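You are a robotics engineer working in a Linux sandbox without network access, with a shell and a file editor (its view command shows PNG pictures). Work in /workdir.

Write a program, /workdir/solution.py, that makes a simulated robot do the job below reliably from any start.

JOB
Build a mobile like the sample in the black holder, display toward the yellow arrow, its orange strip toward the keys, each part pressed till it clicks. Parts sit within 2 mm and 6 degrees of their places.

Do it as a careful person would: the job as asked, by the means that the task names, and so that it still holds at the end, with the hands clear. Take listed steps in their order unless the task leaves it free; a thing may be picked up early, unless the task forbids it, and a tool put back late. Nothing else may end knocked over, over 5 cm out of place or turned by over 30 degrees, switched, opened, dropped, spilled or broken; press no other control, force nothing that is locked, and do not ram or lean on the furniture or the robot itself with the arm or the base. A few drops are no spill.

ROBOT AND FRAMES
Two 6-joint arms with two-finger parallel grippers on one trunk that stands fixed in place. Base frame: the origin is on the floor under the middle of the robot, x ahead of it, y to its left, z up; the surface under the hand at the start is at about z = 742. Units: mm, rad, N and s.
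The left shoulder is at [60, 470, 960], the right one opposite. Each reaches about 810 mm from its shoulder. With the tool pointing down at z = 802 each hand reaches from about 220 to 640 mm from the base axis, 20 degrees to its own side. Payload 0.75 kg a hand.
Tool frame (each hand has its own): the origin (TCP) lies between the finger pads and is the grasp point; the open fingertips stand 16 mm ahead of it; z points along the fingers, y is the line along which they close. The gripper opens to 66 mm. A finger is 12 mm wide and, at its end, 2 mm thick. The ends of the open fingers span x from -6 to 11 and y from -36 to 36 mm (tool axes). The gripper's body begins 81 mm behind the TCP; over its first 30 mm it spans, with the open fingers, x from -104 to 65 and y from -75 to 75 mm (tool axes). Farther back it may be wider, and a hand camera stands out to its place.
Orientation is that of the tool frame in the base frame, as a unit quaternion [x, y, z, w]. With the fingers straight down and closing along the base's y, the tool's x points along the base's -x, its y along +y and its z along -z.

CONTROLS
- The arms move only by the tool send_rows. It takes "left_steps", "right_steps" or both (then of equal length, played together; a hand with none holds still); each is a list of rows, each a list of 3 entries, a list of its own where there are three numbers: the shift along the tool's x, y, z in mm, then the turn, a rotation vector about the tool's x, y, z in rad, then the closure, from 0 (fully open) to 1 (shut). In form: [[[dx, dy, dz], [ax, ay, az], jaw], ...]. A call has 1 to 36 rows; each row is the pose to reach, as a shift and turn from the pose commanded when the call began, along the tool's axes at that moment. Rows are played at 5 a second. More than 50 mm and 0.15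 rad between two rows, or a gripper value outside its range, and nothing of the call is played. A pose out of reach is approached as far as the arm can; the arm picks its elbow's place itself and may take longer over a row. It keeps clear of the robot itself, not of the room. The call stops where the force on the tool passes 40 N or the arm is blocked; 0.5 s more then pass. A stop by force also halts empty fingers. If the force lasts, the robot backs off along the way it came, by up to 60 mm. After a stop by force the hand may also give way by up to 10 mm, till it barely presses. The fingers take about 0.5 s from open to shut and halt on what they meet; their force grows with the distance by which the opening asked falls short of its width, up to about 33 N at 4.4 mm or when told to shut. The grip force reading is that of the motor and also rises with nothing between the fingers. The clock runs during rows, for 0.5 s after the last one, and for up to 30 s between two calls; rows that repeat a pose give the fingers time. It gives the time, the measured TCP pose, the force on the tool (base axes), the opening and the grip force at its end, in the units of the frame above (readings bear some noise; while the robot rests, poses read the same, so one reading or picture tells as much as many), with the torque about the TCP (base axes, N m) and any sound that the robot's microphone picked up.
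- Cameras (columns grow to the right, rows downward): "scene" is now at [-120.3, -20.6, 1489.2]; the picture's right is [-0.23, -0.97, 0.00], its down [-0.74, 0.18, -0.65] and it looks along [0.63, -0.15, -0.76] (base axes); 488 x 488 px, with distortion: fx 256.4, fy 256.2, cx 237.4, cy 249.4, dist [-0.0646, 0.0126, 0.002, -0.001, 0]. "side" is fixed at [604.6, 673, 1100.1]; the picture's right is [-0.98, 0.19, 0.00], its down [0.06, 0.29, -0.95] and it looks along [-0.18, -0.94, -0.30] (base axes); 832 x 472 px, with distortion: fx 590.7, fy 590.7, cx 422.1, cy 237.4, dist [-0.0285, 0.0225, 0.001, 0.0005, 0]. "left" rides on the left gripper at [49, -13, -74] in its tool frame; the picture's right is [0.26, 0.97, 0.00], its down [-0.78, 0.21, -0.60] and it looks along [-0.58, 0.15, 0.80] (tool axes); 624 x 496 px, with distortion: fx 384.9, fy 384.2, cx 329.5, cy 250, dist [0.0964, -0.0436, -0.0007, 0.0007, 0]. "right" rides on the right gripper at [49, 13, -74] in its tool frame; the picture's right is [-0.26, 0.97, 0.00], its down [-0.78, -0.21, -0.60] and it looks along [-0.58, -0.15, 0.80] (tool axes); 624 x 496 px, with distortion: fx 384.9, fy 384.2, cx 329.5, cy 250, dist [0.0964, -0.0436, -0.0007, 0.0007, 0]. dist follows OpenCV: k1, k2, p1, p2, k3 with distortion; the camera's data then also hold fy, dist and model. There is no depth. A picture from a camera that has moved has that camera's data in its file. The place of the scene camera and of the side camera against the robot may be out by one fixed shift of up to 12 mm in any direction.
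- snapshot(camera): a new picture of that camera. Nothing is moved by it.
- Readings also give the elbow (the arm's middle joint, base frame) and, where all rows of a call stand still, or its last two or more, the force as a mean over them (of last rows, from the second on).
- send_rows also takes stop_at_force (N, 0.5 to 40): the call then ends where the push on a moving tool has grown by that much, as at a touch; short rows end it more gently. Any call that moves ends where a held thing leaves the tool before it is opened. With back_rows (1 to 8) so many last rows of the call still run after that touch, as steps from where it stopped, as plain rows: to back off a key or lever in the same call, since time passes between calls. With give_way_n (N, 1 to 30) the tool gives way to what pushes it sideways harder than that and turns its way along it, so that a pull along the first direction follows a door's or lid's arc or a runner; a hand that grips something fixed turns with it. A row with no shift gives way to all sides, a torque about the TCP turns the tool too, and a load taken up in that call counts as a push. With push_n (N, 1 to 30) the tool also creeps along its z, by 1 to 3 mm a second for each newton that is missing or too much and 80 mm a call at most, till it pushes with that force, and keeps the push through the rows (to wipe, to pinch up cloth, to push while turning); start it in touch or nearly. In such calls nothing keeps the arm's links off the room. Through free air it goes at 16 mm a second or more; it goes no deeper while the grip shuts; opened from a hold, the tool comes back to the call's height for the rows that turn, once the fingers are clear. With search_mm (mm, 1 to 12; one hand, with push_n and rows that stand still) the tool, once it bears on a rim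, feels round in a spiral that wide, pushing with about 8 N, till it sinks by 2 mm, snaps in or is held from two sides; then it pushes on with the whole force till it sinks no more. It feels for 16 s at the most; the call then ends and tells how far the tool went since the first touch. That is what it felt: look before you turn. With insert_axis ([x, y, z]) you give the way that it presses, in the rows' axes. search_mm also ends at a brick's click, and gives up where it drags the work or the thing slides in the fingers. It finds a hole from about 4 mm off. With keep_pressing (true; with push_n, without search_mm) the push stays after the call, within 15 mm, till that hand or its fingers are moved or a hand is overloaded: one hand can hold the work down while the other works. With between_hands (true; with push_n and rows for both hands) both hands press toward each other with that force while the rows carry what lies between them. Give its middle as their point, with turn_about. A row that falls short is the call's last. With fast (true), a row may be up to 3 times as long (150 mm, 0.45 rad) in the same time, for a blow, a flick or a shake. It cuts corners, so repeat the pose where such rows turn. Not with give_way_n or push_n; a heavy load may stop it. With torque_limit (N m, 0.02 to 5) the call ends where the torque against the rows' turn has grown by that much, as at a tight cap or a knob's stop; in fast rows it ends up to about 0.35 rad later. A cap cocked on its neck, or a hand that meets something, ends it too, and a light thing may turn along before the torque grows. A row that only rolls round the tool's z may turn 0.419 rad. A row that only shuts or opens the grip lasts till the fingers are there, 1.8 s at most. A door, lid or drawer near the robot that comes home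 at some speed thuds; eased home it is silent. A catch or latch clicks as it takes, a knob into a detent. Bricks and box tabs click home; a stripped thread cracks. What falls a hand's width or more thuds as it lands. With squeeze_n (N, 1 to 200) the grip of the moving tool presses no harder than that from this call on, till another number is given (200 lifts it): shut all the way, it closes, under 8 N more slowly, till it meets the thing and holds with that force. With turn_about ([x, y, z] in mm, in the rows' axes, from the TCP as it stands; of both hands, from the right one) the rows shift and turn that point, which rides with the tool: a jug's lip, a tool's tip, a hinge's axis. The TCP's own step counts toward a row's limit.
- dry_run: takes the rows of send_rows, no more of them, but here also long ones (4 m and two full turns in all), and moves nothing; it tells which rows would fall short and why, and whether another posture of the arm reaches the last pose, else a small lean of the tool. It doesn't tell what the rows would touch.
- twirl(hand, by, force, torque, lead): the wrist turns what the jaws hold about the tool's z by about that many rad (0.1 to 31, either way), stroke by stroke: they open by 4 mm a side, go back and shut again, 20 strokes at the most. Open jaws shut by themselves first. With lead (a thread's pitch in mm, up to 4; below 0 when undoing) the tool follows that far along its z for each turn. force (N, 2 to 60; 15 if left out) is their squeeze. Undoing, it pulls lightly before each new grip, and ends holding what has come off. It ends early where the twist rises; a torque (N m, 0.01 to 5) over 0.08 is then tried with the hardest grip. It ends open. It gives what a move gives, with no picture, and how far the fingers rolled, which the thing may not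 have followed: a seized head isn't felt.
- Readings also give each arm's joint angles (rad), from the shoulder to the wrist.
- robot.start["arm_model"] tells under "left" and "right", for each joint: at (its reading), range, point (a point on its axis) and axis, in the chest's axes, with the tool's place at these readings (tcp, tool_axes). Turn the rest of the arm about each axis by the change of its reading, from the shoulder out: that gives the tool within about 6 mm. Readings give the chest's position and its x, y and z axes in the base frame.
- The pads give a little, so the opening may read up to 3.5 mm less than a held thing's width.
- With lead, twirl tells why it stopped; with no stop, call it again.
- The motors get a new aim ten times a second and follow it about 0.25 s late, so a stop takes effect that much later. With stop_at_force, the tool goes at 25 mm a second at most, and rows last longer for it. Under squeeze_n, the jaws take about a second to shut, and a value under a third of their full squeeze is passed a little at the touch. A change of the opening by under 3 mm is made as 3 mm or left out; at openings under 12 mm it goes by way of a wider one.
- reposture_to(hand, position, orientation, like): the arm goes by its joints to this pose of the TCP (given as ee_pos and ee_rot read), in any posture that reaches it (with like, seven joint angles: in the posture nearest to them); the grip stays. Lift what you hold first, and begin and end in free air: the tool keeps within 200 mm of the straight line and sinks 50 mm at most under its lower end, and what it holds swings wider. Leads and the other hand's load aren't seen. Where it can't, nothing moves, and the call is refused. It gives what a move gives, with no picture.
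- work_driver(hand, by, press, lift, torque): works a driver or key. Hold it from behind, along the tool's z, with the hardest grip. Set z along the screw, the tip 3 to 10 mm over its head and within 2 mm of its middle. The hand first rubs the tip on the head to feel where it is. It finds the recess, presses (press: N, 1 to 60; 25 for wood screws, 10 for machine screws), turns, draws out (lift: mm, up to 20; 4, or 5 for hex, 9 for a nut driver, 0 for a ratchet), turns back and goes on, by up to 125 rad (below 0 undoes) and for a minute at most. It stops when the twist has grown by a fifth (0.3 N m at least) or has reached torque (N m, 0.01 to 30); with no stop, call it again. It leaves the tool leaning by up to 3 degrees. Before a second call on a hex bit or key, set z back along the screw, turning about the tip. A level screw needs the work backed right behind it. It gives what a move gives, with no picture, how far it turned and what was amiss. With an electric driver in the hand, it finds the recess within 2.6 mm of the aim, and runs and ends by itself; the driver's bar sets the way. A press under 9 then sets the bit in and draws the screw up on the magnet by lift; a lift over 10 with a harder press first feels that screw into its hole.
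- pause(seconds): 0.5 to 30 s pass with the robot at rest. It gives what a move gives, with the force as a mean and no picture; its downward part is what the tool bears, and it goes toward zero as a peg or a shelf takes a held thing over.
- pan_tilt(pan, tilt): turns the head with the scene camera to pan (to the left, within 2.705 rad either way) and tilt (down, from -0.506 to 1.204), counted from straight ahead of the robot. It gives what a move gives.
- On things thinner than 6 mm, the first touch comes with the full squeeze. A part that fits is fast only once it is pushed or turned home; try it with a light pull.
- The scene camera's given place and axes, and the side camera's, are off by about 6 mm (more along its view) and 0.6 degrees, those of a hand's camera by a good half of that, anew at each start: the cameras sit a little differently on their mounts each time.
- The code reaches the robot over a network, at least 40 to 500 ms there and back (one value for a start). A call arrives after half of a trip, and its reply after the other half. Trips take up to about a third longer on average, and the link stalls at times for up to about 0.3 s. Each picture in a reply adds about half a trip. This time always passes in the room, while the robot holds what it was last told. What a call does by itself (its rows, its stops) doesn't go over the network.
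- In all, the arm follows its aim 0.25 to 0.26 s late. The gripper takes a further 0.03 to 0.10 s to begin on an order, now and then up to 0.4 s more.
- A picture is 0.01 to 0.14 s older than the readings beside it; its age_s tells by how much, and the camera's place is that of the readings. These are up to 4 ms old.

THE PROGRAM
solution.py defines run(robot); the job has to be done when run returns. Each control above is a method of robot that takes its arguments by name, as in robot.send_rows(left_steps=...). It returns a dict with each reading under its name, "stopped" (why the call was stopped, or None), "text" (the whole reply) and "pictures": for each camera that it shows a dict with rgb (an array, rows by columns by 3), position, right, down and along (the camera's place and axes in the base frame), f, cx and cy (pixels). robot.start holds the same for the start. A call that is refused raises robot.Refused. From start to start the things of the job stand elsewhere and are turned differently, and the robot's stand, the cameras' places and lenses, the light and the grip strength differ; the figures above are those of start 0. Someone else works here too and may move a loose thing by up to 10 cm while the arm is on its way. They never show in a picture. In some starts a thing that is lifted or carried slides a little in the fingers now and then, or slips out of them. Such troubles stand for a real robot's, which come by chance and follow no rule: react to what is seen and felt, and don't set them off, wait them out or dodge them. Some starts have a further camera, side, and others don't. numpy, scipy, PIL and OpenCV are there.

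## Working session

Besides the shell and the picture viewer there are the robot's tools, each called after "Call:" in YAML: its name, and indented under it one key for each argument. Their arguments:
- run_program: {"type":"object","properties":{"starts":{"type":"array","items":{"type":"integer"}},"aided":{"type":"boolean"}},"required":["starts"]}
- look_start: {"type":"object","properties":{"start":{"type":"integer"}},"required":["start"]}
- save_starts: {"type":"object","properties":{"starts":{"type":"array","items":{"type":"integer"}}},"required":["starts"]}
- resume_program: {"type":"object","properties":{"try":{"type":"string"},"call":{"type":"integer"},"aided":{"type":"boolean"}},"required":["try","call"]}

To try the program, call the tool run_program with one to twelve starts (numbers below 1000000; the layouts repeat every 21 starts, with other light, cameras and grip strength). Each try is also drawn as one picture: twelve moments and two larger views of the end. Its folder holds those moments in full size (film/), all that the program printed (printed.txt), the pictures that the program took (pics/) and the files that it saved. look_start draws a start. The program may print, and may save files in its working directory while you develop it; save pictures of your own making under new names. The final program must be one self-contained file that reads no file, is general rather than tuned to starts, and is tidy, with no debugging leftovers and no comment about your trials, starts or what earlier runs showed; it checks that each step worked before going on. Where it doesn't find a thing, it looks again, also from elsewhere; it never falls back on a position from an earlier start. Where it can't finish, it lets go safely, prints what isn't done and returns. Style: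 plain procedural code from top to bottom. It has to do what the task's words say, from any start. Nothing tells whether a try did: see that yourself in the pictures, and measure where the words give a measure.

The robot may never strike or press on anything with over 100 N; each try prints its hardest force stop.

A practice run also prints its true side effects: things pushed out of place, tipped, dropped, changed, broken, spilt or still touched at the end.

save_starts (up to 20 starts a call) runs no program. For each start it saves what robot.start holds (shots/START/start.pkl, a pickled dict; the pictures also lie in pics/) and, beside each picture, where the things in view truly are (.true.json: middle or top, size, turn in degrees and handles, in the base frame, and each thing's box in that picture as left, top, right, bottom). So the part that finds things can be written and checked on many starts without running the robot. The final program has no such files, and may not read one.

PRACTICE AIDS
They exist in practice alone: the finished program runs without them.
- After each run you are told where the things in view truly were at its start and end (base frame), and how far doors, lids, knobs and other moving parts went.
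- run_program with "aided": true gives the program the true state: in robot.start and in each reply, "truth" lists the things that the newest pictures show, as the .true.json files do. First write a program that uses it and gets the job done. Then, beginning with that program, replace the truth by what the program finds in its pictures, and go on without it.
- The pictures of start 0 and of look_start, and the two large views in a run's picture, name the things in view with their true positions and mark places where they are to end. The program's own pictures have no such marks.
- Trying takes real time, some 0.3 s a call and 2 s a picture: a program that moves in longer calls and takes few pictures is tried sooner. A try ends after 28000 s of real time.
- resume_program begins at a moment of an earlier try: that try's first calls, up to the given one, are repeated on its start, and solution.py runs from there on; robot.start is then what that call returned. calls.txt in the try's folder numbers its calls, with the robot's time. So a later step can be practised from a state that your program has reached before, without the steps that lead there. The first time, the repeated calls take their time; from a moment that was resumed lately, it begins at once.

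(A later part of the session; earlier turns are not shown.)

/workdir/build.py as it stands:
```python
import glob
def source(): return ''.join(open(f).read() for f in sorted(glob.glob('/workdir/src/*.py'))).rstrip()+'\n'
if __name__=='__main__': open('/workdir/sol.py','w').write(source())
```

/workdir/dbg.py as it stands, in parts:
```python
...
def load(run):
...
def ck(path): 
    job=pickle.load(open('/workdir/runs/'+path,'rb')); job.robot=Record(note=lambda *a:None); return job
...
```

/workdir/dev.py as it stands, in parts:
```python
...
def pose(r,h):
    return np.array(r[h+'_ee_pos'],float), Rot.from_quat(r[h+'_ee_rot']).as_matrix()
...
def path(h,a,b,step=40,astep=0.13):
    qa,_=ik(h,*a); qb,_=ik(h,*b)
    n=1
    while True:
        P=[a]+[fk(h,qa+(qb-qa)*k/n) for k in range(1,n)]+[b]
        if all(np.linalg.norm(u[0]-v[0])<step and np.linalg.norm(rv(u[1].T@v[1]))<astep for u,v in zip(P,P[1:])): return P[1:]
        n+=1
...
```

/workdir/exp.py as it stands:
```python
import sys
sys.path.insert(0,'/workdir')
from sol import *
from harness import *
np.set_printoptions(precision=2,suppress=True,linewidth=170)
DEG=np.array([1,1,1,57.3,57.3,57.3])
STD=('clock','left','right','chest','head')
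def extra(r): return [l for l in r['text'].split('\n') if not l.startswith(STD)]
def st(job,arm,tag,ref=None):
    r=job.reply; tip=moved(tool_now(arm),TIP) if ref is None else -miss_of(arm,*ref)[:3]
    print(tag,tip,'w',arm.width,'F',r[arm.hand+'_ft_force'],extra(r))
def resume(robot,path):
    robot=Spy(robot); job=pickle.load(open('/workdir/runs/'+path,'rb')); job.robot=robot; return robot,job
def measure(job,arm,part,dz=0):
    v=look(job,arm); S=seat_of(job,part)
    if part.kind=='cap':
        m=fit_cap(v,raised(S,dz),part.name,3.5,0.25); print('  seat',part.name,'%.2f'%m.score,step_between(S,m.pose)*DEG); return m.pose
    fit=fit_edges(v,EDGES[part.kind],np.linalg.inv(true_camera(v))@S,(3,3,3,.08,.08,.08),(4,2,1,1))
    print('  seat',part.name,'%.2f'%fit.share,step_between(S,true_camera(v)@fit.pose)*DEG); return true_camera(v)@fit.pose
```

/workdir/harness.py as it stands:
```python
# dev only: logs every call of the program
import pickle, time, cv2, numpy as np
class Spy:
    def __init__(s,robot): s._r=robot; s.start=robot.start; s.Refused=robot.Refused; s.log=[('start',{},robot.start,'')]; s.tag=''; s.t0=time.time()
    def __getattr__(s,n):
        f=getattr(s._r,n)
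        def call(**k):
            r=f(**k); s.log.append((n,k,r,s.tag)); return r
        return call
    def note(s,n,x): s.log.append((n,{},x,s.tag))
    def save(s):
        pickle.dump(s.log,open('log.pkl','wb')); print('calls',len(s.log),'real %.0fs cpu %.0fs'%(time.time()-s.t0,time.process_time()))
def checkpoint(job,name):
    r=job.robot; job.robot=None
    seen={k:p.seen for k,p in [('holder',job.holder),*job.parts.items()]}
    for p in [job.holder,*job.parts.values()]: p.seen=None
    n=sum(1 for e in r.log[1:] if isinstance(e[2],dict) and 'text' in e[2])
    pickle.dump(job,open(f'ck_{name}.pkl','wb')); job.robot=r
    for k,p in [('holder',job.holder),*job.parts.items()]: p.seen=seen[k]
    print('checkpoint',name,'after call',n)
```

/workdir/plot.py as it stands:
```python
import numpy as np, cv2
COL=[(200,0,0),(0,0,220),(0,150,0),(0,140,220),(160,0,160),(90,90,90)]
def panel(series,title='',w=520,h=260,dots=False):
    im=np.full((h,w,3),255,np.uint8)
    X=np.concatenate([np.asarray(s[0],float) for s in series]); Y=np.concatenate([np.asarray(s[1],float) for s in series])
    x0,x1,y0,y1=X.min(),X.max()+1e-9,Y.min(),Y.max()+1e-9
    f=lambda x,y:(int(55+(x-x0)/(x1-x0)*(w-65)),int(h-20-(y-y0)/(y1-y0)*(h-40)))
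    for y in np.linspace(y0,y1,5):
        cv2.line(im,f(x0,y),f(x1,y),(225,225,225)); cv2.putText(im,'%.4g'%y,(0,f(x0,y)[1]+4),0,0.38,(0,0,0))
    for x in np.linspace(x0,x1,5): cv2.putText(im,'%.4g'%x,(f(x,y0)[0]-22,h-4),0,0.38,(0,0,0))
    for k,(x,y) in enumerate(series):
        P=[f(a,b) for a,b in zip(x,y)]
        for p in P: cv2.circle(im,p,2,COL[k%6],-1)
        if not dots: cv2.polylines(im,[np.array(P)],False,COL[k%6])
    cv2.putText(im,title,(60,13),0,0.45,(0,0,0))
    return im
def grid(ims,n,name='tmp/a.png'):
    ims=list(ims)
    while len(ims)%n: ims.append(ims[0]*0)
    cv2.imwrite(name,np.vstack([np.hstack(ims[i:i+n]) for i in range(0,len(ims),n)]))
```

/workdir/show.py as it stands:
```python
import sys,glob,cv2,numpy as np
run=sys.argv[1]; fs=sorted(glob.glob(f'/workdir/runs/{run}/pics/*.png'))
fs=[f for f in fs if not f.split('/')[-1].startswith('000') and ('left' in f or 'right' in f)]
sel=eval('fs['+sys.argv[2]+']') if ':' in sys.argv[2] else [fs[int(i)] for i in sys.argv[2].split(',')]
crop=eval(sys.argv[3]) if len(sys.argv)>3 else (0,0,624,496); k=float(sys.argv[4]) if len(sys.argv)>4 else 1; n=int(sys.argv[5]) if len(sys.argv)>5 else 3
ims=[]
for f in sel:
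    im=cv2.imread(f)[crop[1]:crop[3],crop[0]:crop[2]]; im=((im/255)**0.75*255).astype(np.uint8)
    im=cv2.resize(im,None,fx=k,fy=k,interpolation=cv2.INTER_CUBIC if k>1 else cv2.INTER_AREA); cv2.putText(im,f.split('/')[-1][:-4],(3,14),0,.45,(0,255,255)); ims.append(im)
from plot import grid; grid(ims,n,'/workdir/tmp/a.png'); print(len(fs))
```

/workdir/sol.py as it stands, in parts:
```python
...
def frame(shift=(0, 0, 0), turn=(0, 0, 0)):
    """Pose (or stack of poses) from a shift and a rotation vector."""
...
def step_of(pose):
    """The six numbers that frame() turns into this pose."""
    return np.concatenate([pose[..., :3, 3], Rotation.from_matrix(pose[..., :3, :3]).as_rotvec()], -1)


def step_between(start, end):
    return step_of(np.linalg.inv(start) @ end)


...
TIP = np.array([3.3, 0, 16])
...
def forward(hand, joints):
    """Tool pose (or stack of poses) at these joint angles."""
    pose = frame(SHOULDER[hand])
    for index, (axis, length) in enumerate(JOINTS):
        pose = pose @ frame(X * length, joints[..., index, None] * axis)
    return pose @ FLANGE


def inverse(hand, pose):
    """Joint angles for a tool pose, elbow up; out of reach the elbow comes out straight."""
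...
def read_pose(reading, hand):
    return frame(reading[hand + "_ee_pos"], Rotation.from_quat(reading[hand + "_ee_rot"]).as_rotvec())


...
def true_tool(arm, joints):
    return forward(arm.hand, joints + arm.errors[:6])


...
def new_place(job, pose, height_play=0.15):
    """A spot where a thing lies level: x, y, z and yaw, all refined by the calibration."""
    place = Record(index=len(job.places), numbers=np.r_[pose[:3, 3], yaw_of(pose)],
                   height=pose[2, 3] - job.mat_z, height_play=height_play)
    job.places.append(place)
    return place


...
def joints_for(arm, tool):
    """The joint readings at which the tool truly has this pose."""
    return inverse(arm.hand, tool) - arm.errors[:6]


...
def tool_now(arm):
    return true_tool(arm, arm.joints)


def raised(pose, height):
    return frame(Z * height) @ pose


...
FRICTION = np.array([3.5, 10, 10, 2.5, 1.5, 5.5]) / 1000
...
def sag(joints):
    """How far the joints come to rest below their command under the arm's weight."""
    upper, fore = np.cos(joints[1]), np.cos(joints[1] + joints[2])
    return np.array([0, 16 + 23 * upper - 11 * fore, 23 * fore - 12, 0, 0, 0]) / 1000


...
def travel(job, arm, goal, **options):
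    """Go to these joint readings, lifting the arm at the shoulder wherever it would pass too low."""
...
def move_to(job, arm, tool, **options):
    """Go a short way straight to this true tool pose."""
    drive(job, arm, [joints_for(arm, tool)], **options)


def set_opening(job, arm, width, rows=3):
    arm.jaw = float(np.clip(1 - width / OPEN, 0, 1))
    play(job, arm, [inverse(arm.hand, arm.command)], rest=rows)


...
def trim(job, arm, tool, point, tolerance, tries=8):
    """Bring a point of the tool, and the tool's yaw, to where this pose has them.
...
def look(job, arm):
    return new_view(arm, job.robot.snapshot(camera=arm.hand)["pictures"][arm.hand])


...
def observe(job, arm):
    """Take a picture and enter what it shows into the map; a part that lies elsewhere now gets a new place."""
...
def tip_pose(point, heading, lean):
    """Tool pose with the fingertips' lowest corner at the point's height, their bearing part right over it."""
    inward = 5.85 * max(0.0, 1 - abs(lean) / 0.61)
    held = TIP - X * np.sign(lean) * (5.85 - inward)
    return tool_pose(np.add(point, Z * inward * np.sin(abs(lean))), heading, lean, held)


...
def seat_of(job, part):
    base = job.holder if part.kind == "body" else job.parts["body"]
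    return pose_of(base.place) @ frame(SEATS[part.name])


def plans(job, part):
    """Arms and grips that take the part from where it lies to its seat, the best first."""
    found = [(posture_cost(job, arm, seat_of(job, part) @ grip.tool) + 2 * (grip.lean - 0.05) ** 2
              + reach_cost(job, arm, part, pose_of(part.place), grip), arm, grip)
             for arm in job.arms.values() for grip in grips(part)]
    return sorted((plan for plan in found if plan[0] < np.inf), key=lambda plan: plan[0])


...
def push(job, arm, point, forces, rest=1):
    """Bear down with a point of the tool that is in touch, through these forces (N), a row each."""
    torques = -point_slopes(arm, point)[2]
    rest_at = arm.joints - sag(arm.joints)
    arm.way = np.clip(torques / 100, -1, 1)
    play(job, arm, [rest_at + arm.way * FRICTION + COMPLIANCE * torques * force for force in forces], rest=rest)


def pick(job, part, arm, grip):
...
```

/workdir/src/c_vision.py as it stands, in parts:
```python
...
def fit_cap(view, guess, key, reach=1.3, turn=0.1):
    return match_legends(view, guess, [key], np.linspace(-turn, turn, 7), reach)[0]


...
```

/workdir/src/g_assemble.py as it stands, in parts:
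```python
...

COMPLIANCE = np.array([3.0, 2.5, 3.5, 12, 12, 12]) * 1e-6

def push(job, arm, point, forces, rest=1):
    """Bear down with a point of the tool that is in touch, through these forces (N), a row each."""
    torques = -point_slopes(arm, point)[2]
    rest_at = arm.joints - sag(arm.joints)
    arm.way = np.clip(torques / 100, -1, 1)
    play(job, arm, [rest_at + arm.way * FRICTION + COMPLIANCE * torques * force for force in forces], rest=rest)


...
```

Call:
resume_program:
  try: "012_start3"
  call: 128
  aided: true

```text
start 3: the program ran to its end; ended at 364 s after 39 calls; force stops 0; side effects: none; picture: runs/014_start3/film.png
truly, at the start (base frame, mm): keypad phone body middle [273.0, 49.0, 749.0], turned -29.0 degrees; small display middle [429.0, 181.0, 755.0], turned -79.0 degrees; call keycap middle [415.0, -85.0, 745.0], turned -59.0 degrees; end keycap middle [325.0, -49.0, 745.0], turned -16.0 degrees; one keycap middle [539.0, 38.0, 745.0], turned 74.0 degrees; two keycap middle [296.0, -67.0, 745.0], turned -39.0 degrees; three keycap middle [559.0, -143.0, 745.0], turned 60.0 degrees; four keycap middle [540.0, -330.0, 745.0], turned 51.0 degrees; five keycap middle [607.0, -256.0, 745.0], turned -57.0 degrees; six keycap middle [588.0, 15.0, 745.0], turned -107.0 degrees; seven keycap middle [679.0, -134.0, 745.0], turned -9.0 degrees; eight keycap middle [389.0, -104.0, 745.0], turned -77.0 degrees; nine keycap middle [465.0, -225.0, 745.0], turned 127.0 degrees; star keycap middle [535.0, -240.0, 745.0], turned 44.0 degrees; zero keycap middle [515.0, -67.0, 745.0], turned -102.0 degrees; hash keycap middle [520.0, -151.0, 745.0], turned -29.0 degrees
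truly, at the end (base frame, mm): keypad phone body middle [431.0, 35.0, 763.0], turned -45.0 degrees; small display middle [455.0, 59.0, 765.0], turned -45.0 degrees; call keycap middle [415.0, -85.0, 745.0], turned -59.0 degrees; end keycap middle [325.0, -49.0, 745.0], turned -16.0 degrees; one keycap middle [539.0, 38.0, 745.0], turned 74.0 degrees; two keycap middle [296.0, -67.0, 745.0], turned -39.0 degrees; three keycap middle [559.0, -143.0, 745.0], turned 60.0 degrees; four keycap middle [540.0, -330.0, 745.0], turned 51.0 degrees; five keycap middle [607.0, -256.0, 745.0], turned -57.0 degrees; six keycap middle [588.0, 15.0, 745.0], turned -107.0 degrees; seven keycap middle [679.0, -134.0, 745.0], turned -9.0 degrees; eight keycap middle [389.0, -104.0, 745.0], turned -77.0 degrees; nine keycap middle [465.0, -225.0, 745.0], turned 127.0 degrees; star keycap middle [535.0, -240.0, 745.0], turned 44.0 degrees; zero keycap middle [515.0, -67.0, 745.0], turned -102.0 degrees; hash keycap middle [520.0, -151.0, 745.0], turned -29.0 degrees
[430.53  36.39 754.96  -0.78] 741.13135062635
left 3.141592653589793 -0.13962634015954636
gripped [427.3  181.33 754.61] w 38.8 F [-1.5, 1.1, -0.4] []
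held [ 0.74  0.03 -0.19 -0.   -0.01  0.  ]
lifted [427.61 181.11 784.58] w 38.8 F [0.4, 0.6, -2.7] []
inhand 1.0 [ 0.31 -0.14  1.2  -2.84  0.28  0.11]
True
trimmed [-0.08 -0.14  4.07] w 38.8 F [-1.9, 3.0, 2.0] []
checkpoint over after call 20
0 [ 0.09 -1.31  3.47] w 38.8 F [0.7, -1.3, 2.5] []
-2 [ 0.09 -1.13  1.69] w 38.8 F [1.1, -1.2, 4.1] []
push6 [ 0.19 -1.13  1.59] w 38.8 F [1.7, -2.2, 7.2] []
  seat display 1.00 [ 0.3  -0.6   1.05 -0.12  0.25 -0.16]
above [-0.74  0.91  6.59] w 0.0 F [-2.6, 2.4, 1.5] []
touch [ 0.64 -1.22  1.3 ] w 0.0 F [-4.2, 3.8, 1.1] []
push5 [ 0.2  -1.55  0.92] w 0.0 F [2.7, -3.3, 4.2] []
push10 [-0.23 -1.35  0.73] w 0.0 F [3.0, -2.4, 8.7] []
push15 [-0.33 -1.24  0.53] w 0.0 F [4.3, -4.5, 10.9] []
push20 [-0.1  -1.04 -0.28] w 0.0 F [3.6, -2.4, 12.3] ['heard: snap']
push25 [-0.06 -1.17 -0.47] w 0.0 F [6.3, -6.2, 17.2] []
push30 [-0.06 -1.17 -0.47] w 0.0 F [5.3, -6.3, 19.9] []
  seat display 1.00 [ 0.13 -0.3   0.13 -0.1   0.26 -0.29]
checkpoint display after call 39
calls 52 real 58s cpu 3s
```

```bash
cd /workdir
cat >> exp.py <<'E'
def cap_inhand(job,arm,part):
    v=look(job,arm); P=true_tool(arm,v.joints)@arm.load.pose
    m=fit_cap(v,P,part.name,2.5,0.15); print('  inhand %.2f'%m.score,step_between(P,m.pose)*DEG)
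    arm.load.pose=np.linalg.inv(true_tool(arm,v.joints))@m.pose; return v
def cap_trial(job,name,off,drop,plan=0):
    part=job.parts[name]; _,arm,grip=plans(job,part)[plan]; print('==',name,off,drop,arm.hand,round(np.degrees(grip.heading)),round(np.degrees(grip.lean)))
    job.robot.tag=name; pick(job,part,arm,grip); print('  w',arm.width,'held',step_of(grip.tool@arm.load.pose)*DEG)
    look(job,arm); move_to(job,arm,raised(tool_now(arm),30),pace=12,rest=1); cap_inhand(job,arm,part)
    goal=lambda: seat_of(job,part)@frame((off[0],off[1],0),Z*np.radians(off[2]))@np.linalg.inv(arm.load.pose)
    travel(job,arm,joints_for(arm,raised(goal(),25)),rest=1); observe(job,arm)
    tool=goal(); c=arm.load.pose[:3,3]; ref=(tool,c)
    move_to(job,arm,raised(tool,drop+4),pace=12,rest=1); ok=trim(job,arm,raised(tool,drop),c,(.3,.3,.5,.02),12); st(job,arm,f'  trimmed {ok}',ref)
    print('  cap at',step_between(seat_of(job,part),tool_now(arm)@arm.load.pose)*DEG); look(job,arm)
    set_opening(job,arm,grip.width+5); arm.load=None; st(job,arm,'  open',ref)
    arm.jaw=0; move_to(job,arm,raised(tool_now(arm),25),pace=12,rest=1); P=measure(job,arm,part,1)
    T=seat_of(job,part)@tip_pose(Z*6.6+np.r_[step_between(seat_of(job,part),P)[:2],0],grip.heading,grip.lean); ref=(T,TIP); arm.jaw=1.0
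    move_to(job,arm,raised(T,6),pace=12,rest=3); trim(job,arm,raised(T,3.5),TIP,(1,1,1,1)); move_to(job,arm,raised(T,-1),pace=3,rest=1); st(job,arm,'  touch',ref)
    for f in (5,10,15,20,28):
        push(job,arm,TIP,(f,)); st(job,arm,'  push%d'%f,ref)
        if 'heard' in job.reply['text']: break
    move_to(job,arm,raised(T,10),pace=12); arm.jaw=0; move_to(job,arm,raised(T,30),pace=12,rest=2); measure(job,arm,part)
    part.place=new_place(job,seat_of(job,part),1.0); part.seated=True
E
cat > solution.py <<'E'
import sys
sys.path.insert(0,'/workdir')
from exp import *
def run(robot):
    robot,job=resume(robot,'014_start3/ck_display.pkl')
    try:
        b=job.parts['display']; b.place=new_place(job,seat_of(job,b),1.0); b.seated=True
        cap_trial(job,'*',(0,0,0),2.5)
        cap_trial(job,'#',(1.0,0,0),3)
        cap_trial(job,'4',(0,1.5,0),3)
        checkpoint(job,'caps')
    finally: robot.save()
E
python build.py
```

```text
(no output)
```

Call:
resume_program:
  try: "014_start3"
  call: 167
  aided: true

```text
start 3: the program ran to its end; ended at 568 s after 135 calls; force stops 0; side effects: none; picture: runs/015_start3/film.png
truly, at the start (base frame, mm): keypad phone body middle [273.0, 49.0, 749.0], turned -29.0 degrees; small display middle [429.0, 181.0, 755.0], turned -79.0 degrees; call keycap middle [415.0, -85.0, 745.0], turned -59.0 degrees; end keycap middle [325.0, -49.0, 745.0], turned -16.0 degrees; one keycap middle [539.0, 38.0, 745.0], turned 74.0 degrees; two keycap middle [296.0, -67.0, 745.0], turned -39.0 degrees; three keycap middle [559.0, -143.0, 745.0], turned 60.0 degrees; four keycap middle [540.0, -330.0, 745.0], turned 51.0 degrees; five keycap middle [607.0, -256.0, 745.0], turned -57.0 degrees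; six keycap middle [588.0, 15.0, 745.0], turned -107.0 degrees; seven keycap middle [679.0, -134.0, 745.0], turned -9.0 degrees; eight keycap middle [389.0, -104.0, 745.0], turned -77.0 degrees; nine keycap middle [465.0, -225.0, 745.0], turned 127.0 degrees; star keycap middle [535.0, -240.0, 745.0], turned 44.0 degrees; zero keycap middle [515.0, -67.0, 745.0], turned -102.0 degrees; hash keycap middle [520.0, -151.0, 745.0], turned -29.0 degrees
truly, at the end (base frame, mm): keypad phone body middle [431.0, 35.0, 763.0], turned -45.0 degrees; small display middle [455.0, 59.0, 765.0], turned -45.0 degrees; call keycap middle [415.0, -85.0, 745.0], turned -59.0 degrees; end keycap middle [325.0, -49.0, 745.0], turned -16.0 degrees; one keycap middle [539.0, 38.0, 745.0], turned 74.0 degrees; two keycap middle [296.0, -67.0, 745.0], turned -39.0 degrees; three keycap middle [559.0, -143.0, 745.0], turned 60.0 degrees; four keycap middle [401.0, 29.0, 768.0], turned -45.0 degrees; five keycap middle [607.0, -256.0, 745.0], turned -57.0 degrees; six keycap middle [588.0, 15.0, 745.0], turned -107.0 degrees; seven keycap middle [679.0, -134.0, 745.0], turned -9.0 degrees; eight keycap middle [389.0, -104.0, 745.0], turned -77.0 degrees; nine keycap middle [465.0, -225.0, 745.0], turned 127.0 degrees; star keycap middle [383.0, 10.0, 767.0], turned -45.0 degrees; zero keycap middle [515.0, -67.0, 745.0], turned -102.0 degrees; hash keycap middle [406.0, -13.0, 767.0], turned -44.0 degrees
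== * (0, 0, 0) 2.5 right 90 12
  w 13.7 held [ 0.98 -0.31  0.38 -0.19 -0.07 -0.29]
  inhand 0.79 [-0.72 -1.13  0.   -0.   -0.    2.29]
  trimmed False [0.56 0.35 2.77] w 13.7 F [1.0, -2.5, 1.8] []
  cap at [ 0.15  0.64  2.77 -0.38  1.59 -0.16]
  open [-1.67  1.88  2.77] w 20.1 F [1.7, 0.2, 1.3] []
  seat * 0.97 [ 0.05  0.12  1.    0.    0.   -0.32]
  touch [1.68 0.29 1.9 ] w 0.0 F [1.3, 0.8, 1.4] []
  push5 [ 0.65 -0.33  1.38] w 0.0 F [1.6, 2.8, 4.0] []
  push10 [ 0.22 -1.09  0.25] w 0.0 F [1.3, 2.5, 10.7] []
  push15 [ 0.04 -1.52  0.05] w 0.0 F [1.5, 1.3, 10.4] []
  push20 [-0.29 -1.93 -0.17] w 0.0 F [4.4, 6.3, 12.9] []
  push28 [-0.5  -1.93 -0.87] w 0.0 F [5.1, 7.0, 17.1] ['heard: snap']
  seat * 0.98 [-0.02 -0.28  0.    0.    0.   -0.4 ]
== # (1.0, 0, 0) 3 right -90 -8
  w 13.7 held [-0.35 -0.09 -0.55 -0.08  0.27 -0.07]
  inhand 0.78 [-0.08 -0.11  0.   -0.    0.   -0.  ]
  trimmed False [-0.37 -0.46  2.19] w 13.7 F [-3.0, -1.0, 2.2] []
  cap at [ 1.06 -0.59  2.19 -0.33 -0.29  0.15]
  open [ 0.31 -1.12  2.  ] w 19.8 F [-0.7, -0.4, 0.7] []
  seat # 0.98 [-0.04  0.73  1.    0.    0.    0.66]
  touch [1.13 0.7  2.82] w 0.0 F [-4.1, -7.3, 1.7] []
  push5 [ 0.3  -0.59  1.02] w 0.0 F [1.5, 0.9, 3.9] []
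  push10 [ 0.1  -0.89  0.82] w 0.0 F [2.2, 3.1, 6.0] []
  push15 [-0.31 -1.6  -0.08] w 0.0 F [5.0, 5.5, 12.0] []
  push20 [-0.41 -1.8  -0.97] w 0.0 F [5.7, 5.6, 12.6] ['heard: snap']
  seat # 0.96 [0.53 0.46 0.   0.   0.   1.16]
== 4 (0, 1.5, 0) 3 right 90 16
  w 13.7 held [-0.82  0.6  -0.85  0.26  0.15  0.01]
  inhand 0.85 [ 1.45 -0.69 -0.   -0.    0.   -0.69]
  trimmed False [ 0.4  -0.19  3.08] w 13.7 F [1.6, -0.7, -2.0] []
  cap at [ 0.42  1.65  3.08 -0.27  1.02 -0.15]
  open [-0.48  2.92  4.03] w 19.8 F [0.3, 1.2, -2.7] []
  seat 4 0.95 [ 0.15  0.2   1.    0.    0.   -0.71]
  touch [ 1.36 -0.28  1.55] w 0.0 F [0.7, -0.1, 1.3] []
  push5 [ 0.74 -0.3   0.83] w 0.0 F [0.3, 0.7, 6.0] []
  push10 [ 0.22 -0.82  0.51] w 0.0 F [0.6, 0.8, 7.4] []
  push15 [-1.44 -2.64 -0.46] w 0.0 F [1.7, 1.6, 9.7] []
  push20 [-1.53 -2.7  -0.64] w 0.0 F [4.7, 6.0, 12.6] []
  push28 [-1.75 -3.02 -0.76] w 0.0 F [6.5, 9.0, 16.5] []
  seat 4 0.95 [-0.09  0.17  0.    0.    0.    0.3 ]
checkpoint caps after call 135
calls 202 real 187s cpu 12s
```

```bash
cd /workdir && python show.py 015_start3 1: "(170,60,490,300)" 1 7
```

```text
22
```

View /workdir/tmp/a.png

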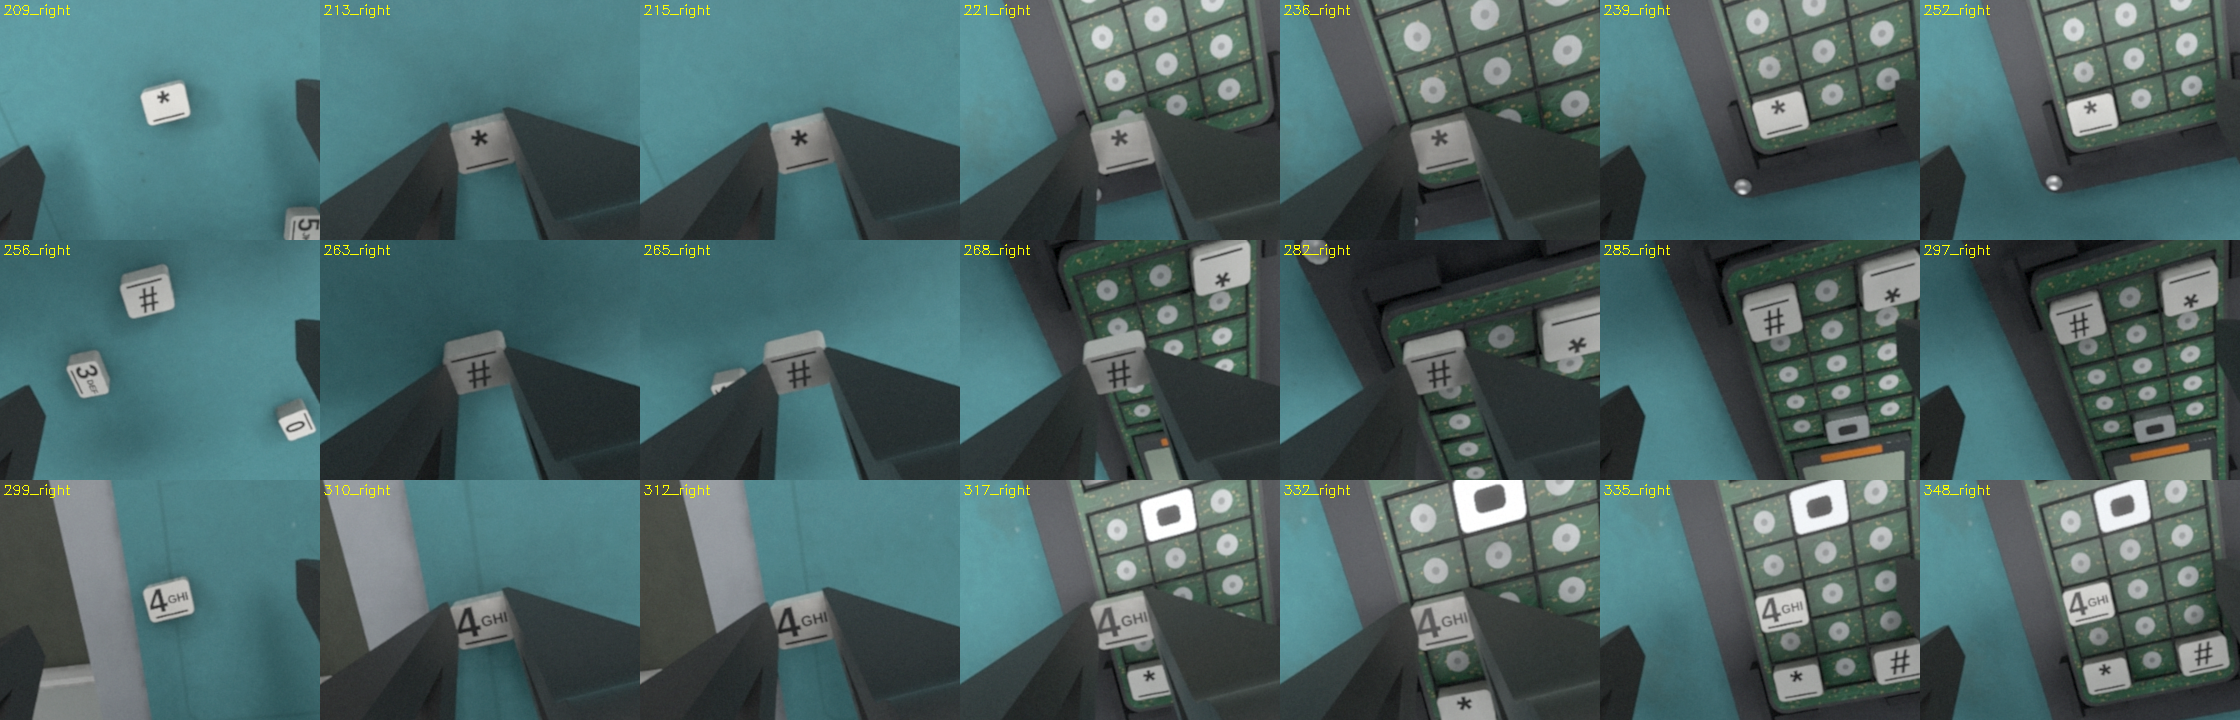

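```bash
cd /workdir
cat > t21.py <<'E'
from dbg import *
def track(run,job):
    """yield (hand, command joints, joints, reply, rows)"""
    L=pickle.load(open(f'runs/{run}/log.pkl','rb')); cmd={h:a.command for h,a in job.arms.items()}
    for n,k,r,tag in L:
        if n=='send_rows':
            h='left' if 'left_steps' in k else 'right'; row=k[h+'_steps'][-1]; before=cmd[h]
            cmd[h]=cmd[h]@frame(row[0],row[1])
            yield h,inverse(h,cmd[h]),inverse(h,read_pose(r,h)),r,k[h+'_steps'],before,cmd[h]
def jac(h,j):
    T=forward(h,j+np.vstack([np.zeros(6),1e-6*np.eye(6)]))
    return np.vstack([(T[1:,:3,3]-T[0,:3,3]).T/1000,Rotation.from_matrix(T[1:,:3,:3]@T[0,:3,:3].T).as_rotvec().T])/1e-6
if __name__=='__main__':
    D=[]
    for run,c in (('012_start3','011_start3/ck_survey.pkl'),('014_start3','012_start3/ck_body.pkl'),('015_start3','014_start3/ck_display.pkl')):
        for h,c,j,r,rows,_,_ in track(run,ck(c)):
            w=np.r_[r[h+'_ft_force'],r[h+'_ft_torque']]; tau=-jac(h,j).T@w
            D.append((c-j+sag(j),tau))
    E=np.array([d[0] for d in D])*1000; T=np.array([d[1] for d in D])
    ims=[panel([(T[:,i],E[:,i])],f'joint {i} mrad vs Nm',dots=True) for i in range(6)]
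    grid(ims,3)
    for i in range(6): print(i,np.polyfit(T[:,i],E[:,i],1))
E
OPENBLAS_NUM_THREADS=1 python t21.py
```

```text
0 [4.66 0.98]
1 [4.32 4.56]
2 [4.1  2.53]
3 [12.23 -0.02]
4 [ 3.33 -0.44]
5 [43.93 -0.24]
```

View /workdir/tmp/a.png

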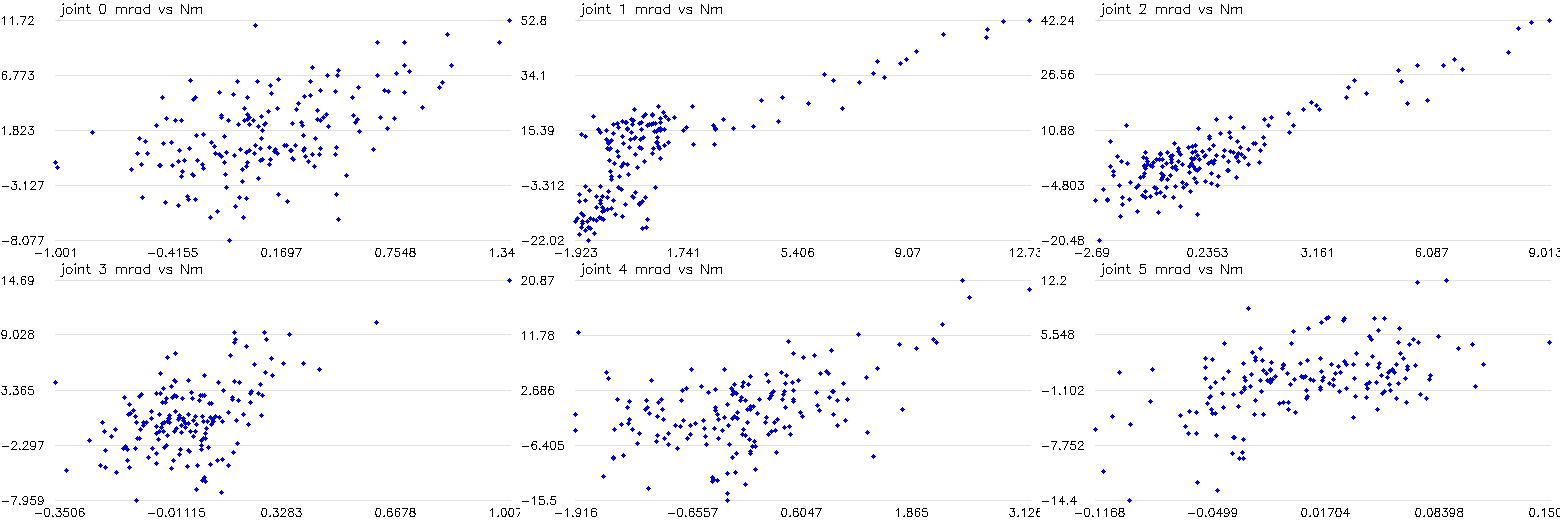

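```bash
cd /workdir && python - <<'E'
s=open('src/g_assemble.py').read()
s=s.replace("COMPLIANCE = np.array([3.0, 2.5, 3.5, 12, 12, 12]) * 1e-6","COMPLIANCE = np.array([4.0, 4.0, 3.8, 12, 9, 12]) * 1e-6")
s=s.replace("rest_at + arm.way * FRICTION + COMPLIANCE","rest_at + arm.way * FRICTION * (1, 0.7, 0.3, 1, 1, 1) + COMPLIANCE")
open('src/g_assemble.py','w').write(s)
E
cat > solution.py <<'E'
import sys
sys.path.insert(0,'/workdir')
from exp import *
def run(robot):
    robot,job=resume(robot,'015_start3/ck_caps.pkl'); rng=np.random.default_rng(0)
    try:
        arm=job.arms['right']; part=job.parts['4']
        T=seat_of(job,part)@tip_pose(Z*6.6,np.pi/2,np.radians(16)); ref=(T,TIP); arm.jaw=1.0
        move_to(job,arm,raised(T,6),pace=12,rest=3); trim(job,arm,raised(T,3.5),TIP,(1,1,1,1)); move_to(job,arm,raised(T,-1),pace=3,rest=1); st(job,arm,'  touch',ref)
        for f in (5,10,13,16,19,22,26,30):
            push(job,arm,TIP,(f,)); st(job,arm,'  push%d'%f,ref)
            if 'heard' in job.reply['text']: break
        move_to(job,arm,raised(T,10),pace=12); arm.jaw=0; move_to(job,arm,raised(T,30),pace=12,rest=2); measure(job,arm,part)
        part=job.parts['8']; _,arm,grip=plans(job,part)[0]; print(arm.hand,grip.heading,grip.lean)
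        pick(job,part,arm,grip); move_to(job,arm,raised(tool_now(arm),30),pace=12,rest=1)
        travel(job,arm,joints_for(arm,raised(seat_of(job,part)@grip.tool,25)),rest=1); observe(job,arm); S=seat_of(job,part)
        for i in range(22):
            r=rng.uniform(1,3.2); a=rng.uniform(0,6.28); off=frame((r*np.cos(a),r*np.sin(a),0),Z*rng.normal()*0.07)
            arm.load.pose[1,3]=0
            tool=S@off@np.linalg.inv(arm.load.pose); c=arm.load.pose[:3,3]; robot.tag=f'try{i}'
            move_to(job,arm,raised(tool,6),pace=12,rest=1); trim(job,arm,raised(tool,2.8),c,(1,1,.6,.02),4)
            at=step_between(S,tool_now(arm)@arm.load.pose)*DEG; look(job,arm)
            set_opening(job,arm,grip.width+5); arm.load=None
            arm.jaw=1-30/66; move_to(job,arm,raised(tool_now(arm),20),pace=12,rest=1); v=look(job,arm)
            m=fit_cap(v,raised(S,1),'8',4.5,0.25); print(i,'from',at[[0,1,2,5]],'to',(step_between(S,m.pose)*DEG)[[0,1,5]],'%.2f'%m.score)
            if m.score<0.7: break
            T=m.pose@grip.tool; arm.jaw=1-23/66
            move_to(job,arm,raised(T,5),pace=12,rest=1); trim(job,arm,T,TIP,(1.3,1.3,.5,.03),4); set_opening(job,arm,0,4)
            if arm.width<10: print('missed'); break
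            arm.load=Record(part=part,pose=np.linalg.inv(tool_now(arm))@m.pose); move_to(job,arm,raised(tool_now(arm),9),pace=12,rest=1)
    finally: robot.save()
E
python build.py
```

```text
(no output)
```

Call:
resume_program:
  try: "015_start3"
  call: 302
  aided: true

```text
start 3: the program ran to its end; ended at 620 s after 36 calls; force stops 0; side effects: none; picture: runs/016_start3/film.png
truly, at the start (base frame, mm): keypad phone body middle [273.0, 49.0, 749.0], turned -29.0 degrees; small display middle [429.0, 181.0, 755.0], turned -79.0 degrees; call keycap middle [415.0, -85.0, 745.0], turned -59.0 degrees; end keycap middle [325.0, -49.0, 745.0], turned -16.0 degrees; one keycap middle [539.0, 38.0, 745.0], turned 74.0 degrees; two keycap middle [296.0, -67.0, 745.0], turned -39.0 degrees; three keycap middle [559.0, -143.0, 745.0], turned 60.0 degrees; four keycap middle [540.0, -330.0, 745.0], turned 51.0 degrees; five keycap middle [607.0, -256.0, 745.0], turned -57.0 degrees; six keycap middle [588.0, 15.0, 745.0], turned -107.0 degrees; seven keycap middle [679.0, -134.0, 745.0], turned -9.0 degrees; eight keycap middle [389.0, -104.0, 745.0], turned -77.0 degrees; nine keycap middle [465.0, -225.0, 745.0], turned 127.0 degrees; star keycap middle [535.0, -240.0, 745.0], turned 44.0 degrees; zero keycap middle [515.0, -67.0, 745.0], turned -102.0 degrees; hash keycap middle [520.0, -151.0, 745.0], turned -29.0 degrees
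truly, at the end (base frame, mm): keypad phone body middle [431.0, 35.0, 763.0], turned -45.0 degrees; small display middle [455.0, 59.0, 765.0], turned -45.0 degrees; call keycap middle [415.0, -85.0, 745.0], turned -59.0 degrees; end keycap middle [325.0, -49.0, 745.0], turned -16.0 degrees; one keycap middle [539.0, 38.0, 745.0], turned 74.0 degrees; two keycap middle [296.0, -67.0, 745.0], turned -39.0 degrees; three keycap middle [559.0, -143.0, 745.0], turned 60.0 degrees; four keycap middle [401.0, 28.0, 768.0], turned -43.0 degrees; five keycap middle [607.0, -256.0, 745.0], turned -57.0 degrees; six keycap middle [588.0, 15.0, 745.0], turned -107.0 degrees; seven keycap middle [679.0, -134.0, 745.0], turned -9.0 degrees; eight keycap middle [389.0, -104.0, 745.0], turned -77.0 degrees; nine keycap middle [465.0, -225.0, 745.0], turned 127.0 degrees; star keycap middle [382.0, 10.0, 767.0], turned -45.0 degrees; zero keycap middle [515.0, -67.0, 745.0], turned -102.0 degrees; hash keycap middle [406.0, -13.0, 767.0], turned -44.0 degrees
  touch [1.39 0.39 2.61] w 0.0 F [0.4, 0.3, 2.2] []
  push5 [0.62 0.13 0.85] w 0.0 F [0.8, 2.6, 3.8] []
  push10 [0.52 0.13 0.45] w 0.0 F [1.3, 2.0, 8.6] []
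  push13 [ 0.2  -0.19 -0.17] w 0.0 F [1.5, 0.5, 11.1] []
  push16 [ 0.2  -0.29 -0.37] w 0.0 F [0.3, 0.0, 16.1] []
  push19 [ 0.2  -0.39 -0.37] w 0.0 F [-0.5, -1.0, 18.0] []
  push22 [ 0.2  -0.39 -0.47] w 0.0 F [-0.4, -1.6, 19.2] []
  push26 [ 0.19 -0.29 -0.57] w 0.0 F [0.6, 1.6, 22.8] []
  push30 [ 0.11 -0.51 -0.47] w 0.0 F [-1.5, -3.5, 26.2] []
  seat 4 0.94 [-0.19 -0.6   0.    0.    0.    1.92]
right -1.5707963267948966 -0.20943951023931956
0 from [-0.32  2.99  3.12  2.97] to [-3.17  4.13 -3.32] 0.35
calls 51 real 55s cpu 4s
```

```bash
cd /workdir && python show.py 016_start3 1: "(170,30,490,300)" 1.5 3; python - <<'E'
import pickle
L=pickle.load(open('/workdir/runs/016_start3/log.pkl','rb'))
for n,k,r,t in L:
    if n=='snapshot': print(t,[(x['name'][:5],x['centre'],x['yaw'],x['tilt']) for x in r['truth'] if x['name'].split()[0] in('four','eight','star')])
    if isinstance(r,dict) and 'heard' in r.get('text',''): print(n,t,r['text'].split('heard')[1][:30])
E
```

```text
6
 [('four ', [401.0, 28.0, 768.0], -43.0, 0), ('eight', [389.0, -104.0, 745.0], -77.0, 0), ('star ', [382.0, 10.0, 767.0], -45.0, 0)]
 [('four ', [401.0, 28.0, 768.0], -43.0, 0), ('eight', [389.0, -104.0, 745.0], -77.0, 0), ('star ', [382.0, 10.0, 767.0], -45.0, 0)]
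 [('four ', [401.0, 28.0, 768.0], -43.0, 0), ('eight', [389.0, -104.0, 745.0], -77.0, 0), ('star ', [382.0, 10.0, 767.0], -45.0, 0)]
try0 [('four ', [401.0, 28.0, 768.0], -43.0, 0), ('eight', [389.0, -104.0, 745.0], -77.0, 0), ('star ', [382.0, 10.0, 767.0], -45.0, 0)]
try0 [('four ', [401.0, 28.0, 768.0], -43.0, 0), ('eight', [389.0, -104.0, 745.0], -77.0, 0), ('star ', [382.0, 10.0, 767.0], -45.0, 0)]
```

View /workdir/tmp/a.png

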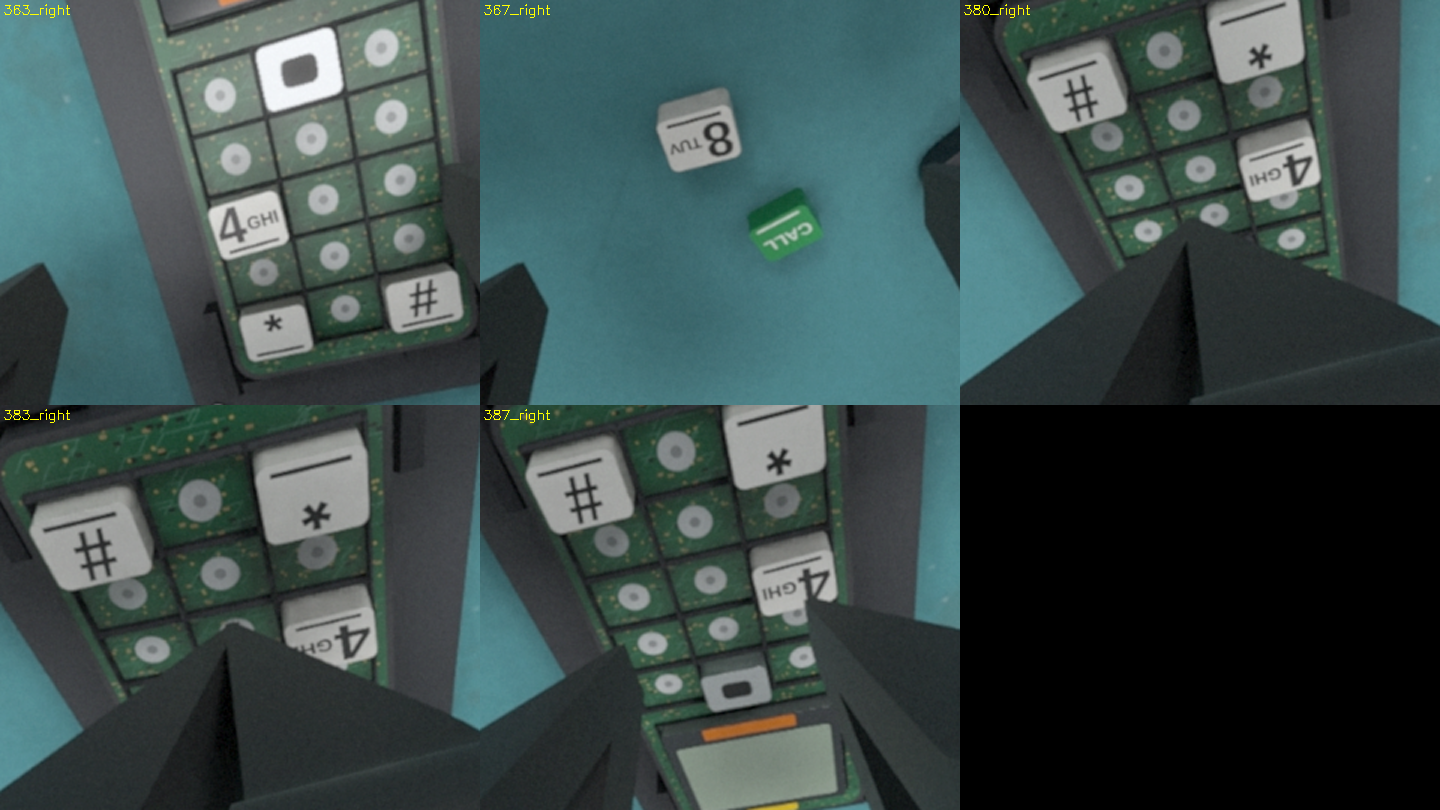

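```bash
cd /workdir && python - <<'E'
import cv2,numpy as np,pickle
im=cv2.imread('runs/016_start3/pics/383_right.png')[50:240,175:450]; im=((im/255)**0.6*255).astype(np.uint8)
a=cv2.resize(im,None,fx=4,fy=4,interpolation=cv2.INTER_CUBIC)
im=cv2.imread('runs/016_start3/pics/363_right.png')[100:290,280:470]; im=((im/255)**0.6*255).astype(np.uint8)
b=cv2.resize(im,None,fx=4,fy=4,interpolation=cv2.INTER_CUBIC)
cv2.imwrite('tmp/a.png',np.hstack([a,b]))
np.set_printoptions(precision=2,suppress=True)
L=pickle.load(open('/workdir/runs/016_start3/log.pkl','rb'))
for n,k,r,t in L[12:]:
    if n=='trim': print('trim',r[1],r[4])
    elif n=='send_rows': print(len(k['right_steps']),np.round(k['right_steps'][-1][0],1),round(k['right_steps'][-1][2],2),r['right_ee_pos'],r['right_width'])
    else: print(n)
E
```

```text
2 [-5.4  0.8  6.4] 1.0 [398.3, 23.1, 786.3] 0.0
2 [-5.3  0.8  6.4] 1.0 [398.2, 22.9, 786.4] 0.0
8 [ 47.3  -8.1 -73.9] 1.0 [399.3, 24.4, 797.0] 0.0
4 [ -2.1   0.7 -14.4] 0 [398.2, 21.8, 814.3] 65.7
snapshot
17 [-48.3  54.9  -1.7] 0.0 [398.0, -46.3, 804.7] 65.7
16 [52.3 26.8  1.2] 0.0 [389.8, -104.0, 798.6] 65.7
snapshot
observe
4 [ 9.5 -5.4 32.5] 0.59 [390.5, -104.4, 775.3] 27.0
trim [  0.82  -1.12 -10.56   0.  ] [-1.  1.  1. -1. -1.  1.]
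2 [-1.1  2.8  6.7] 0.59 [391.5, -104.9, 766.4] 27.0
trim [-0.21 -0.6  -1.66 -0.01] [ 0.  1.  0. -1. -1.  0.]
2 [ 1.2 -0.4  1.3] 0.59 [390.6, -104.5, 765.5] 27.0
trim [ 0.76 -1.01 -0.76 -0.  ] [ 0.  1.  0. -0. -0.  1.]
2 [-0.6 -1.1  0.7] 0.59 [391.6, -105.3, 765.8] 27.0
trim [-0.33 -0.2  -1.07  0.  ] [ 0.  1.  0. -1.  0.  1.]
2 [ 1.5 -0.4  2.2] 0.59 [391.8, -105.5, 763.4] 27.0
trim [-0.52  0.03  1.34  0.  ] [ 0.  1.  0.  0. -0. -0.]
2 [ -4.3   2.5 -10.3] 0.59 [390.1, -108.3, 763.0] 27.0
trim [1.29 3.08 1.75 0.01] [ 0. -1.  0.  1.  1. -0.]
2 [-2.9  3.  -2.6] 0.59 [391.0, -105.4, 763.6] 27.0
trim [ 0.36 -0.07  1.15  0.01] [ 0. -1.  0.  1. -1. -0.]
2 [-1.3  0.2 -2.3] 0.59 [391.3, -105.1, 764.0] 27.0
trim [ 0.03 -0.39  0.74  0.01] [ 0. -1.  0. -0.  0. -0.]
2 [-0.5 -0.  -2. ] 0.59 [392.2, -103.7, 767.9] 27.0
5 [0. 0. 0.] 1.0 [392.9, -103.2, 769.2] 0.0
4 [ -9.2   4.4 -32.3] 1.0 [391.7, -102.7, 799.9] 0.0
9 [-30.4 103.7   3.4] 1.0 [406.0, 7.5, 816.9] 0.0
snapshot
observe
3 [-2.7 -1.5 18.1] 1.0 [407.7, 13.1, 801.1] 0.0
trim [ 0.51 -2.56 -8.19 -0.  ] [-1.  1. -1.  1. -1. -1.]
2 [ 6.5 -1.   9. ] 1.0 [408.5, 11.3, 793.2] 0.0
trim [-0.42 -0.45 -0.32 -0.01] [ 0.  1.  0. -1. -1.  0.]
snapshot
4 [ 0.  0. -0.] 0.7 [408.1, 11.4, 792.1] 20.1
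5 [-14.2   3.9 -35.8] 0.55 [408.3, 11.7, 809.7] 30.0
snapshot
```

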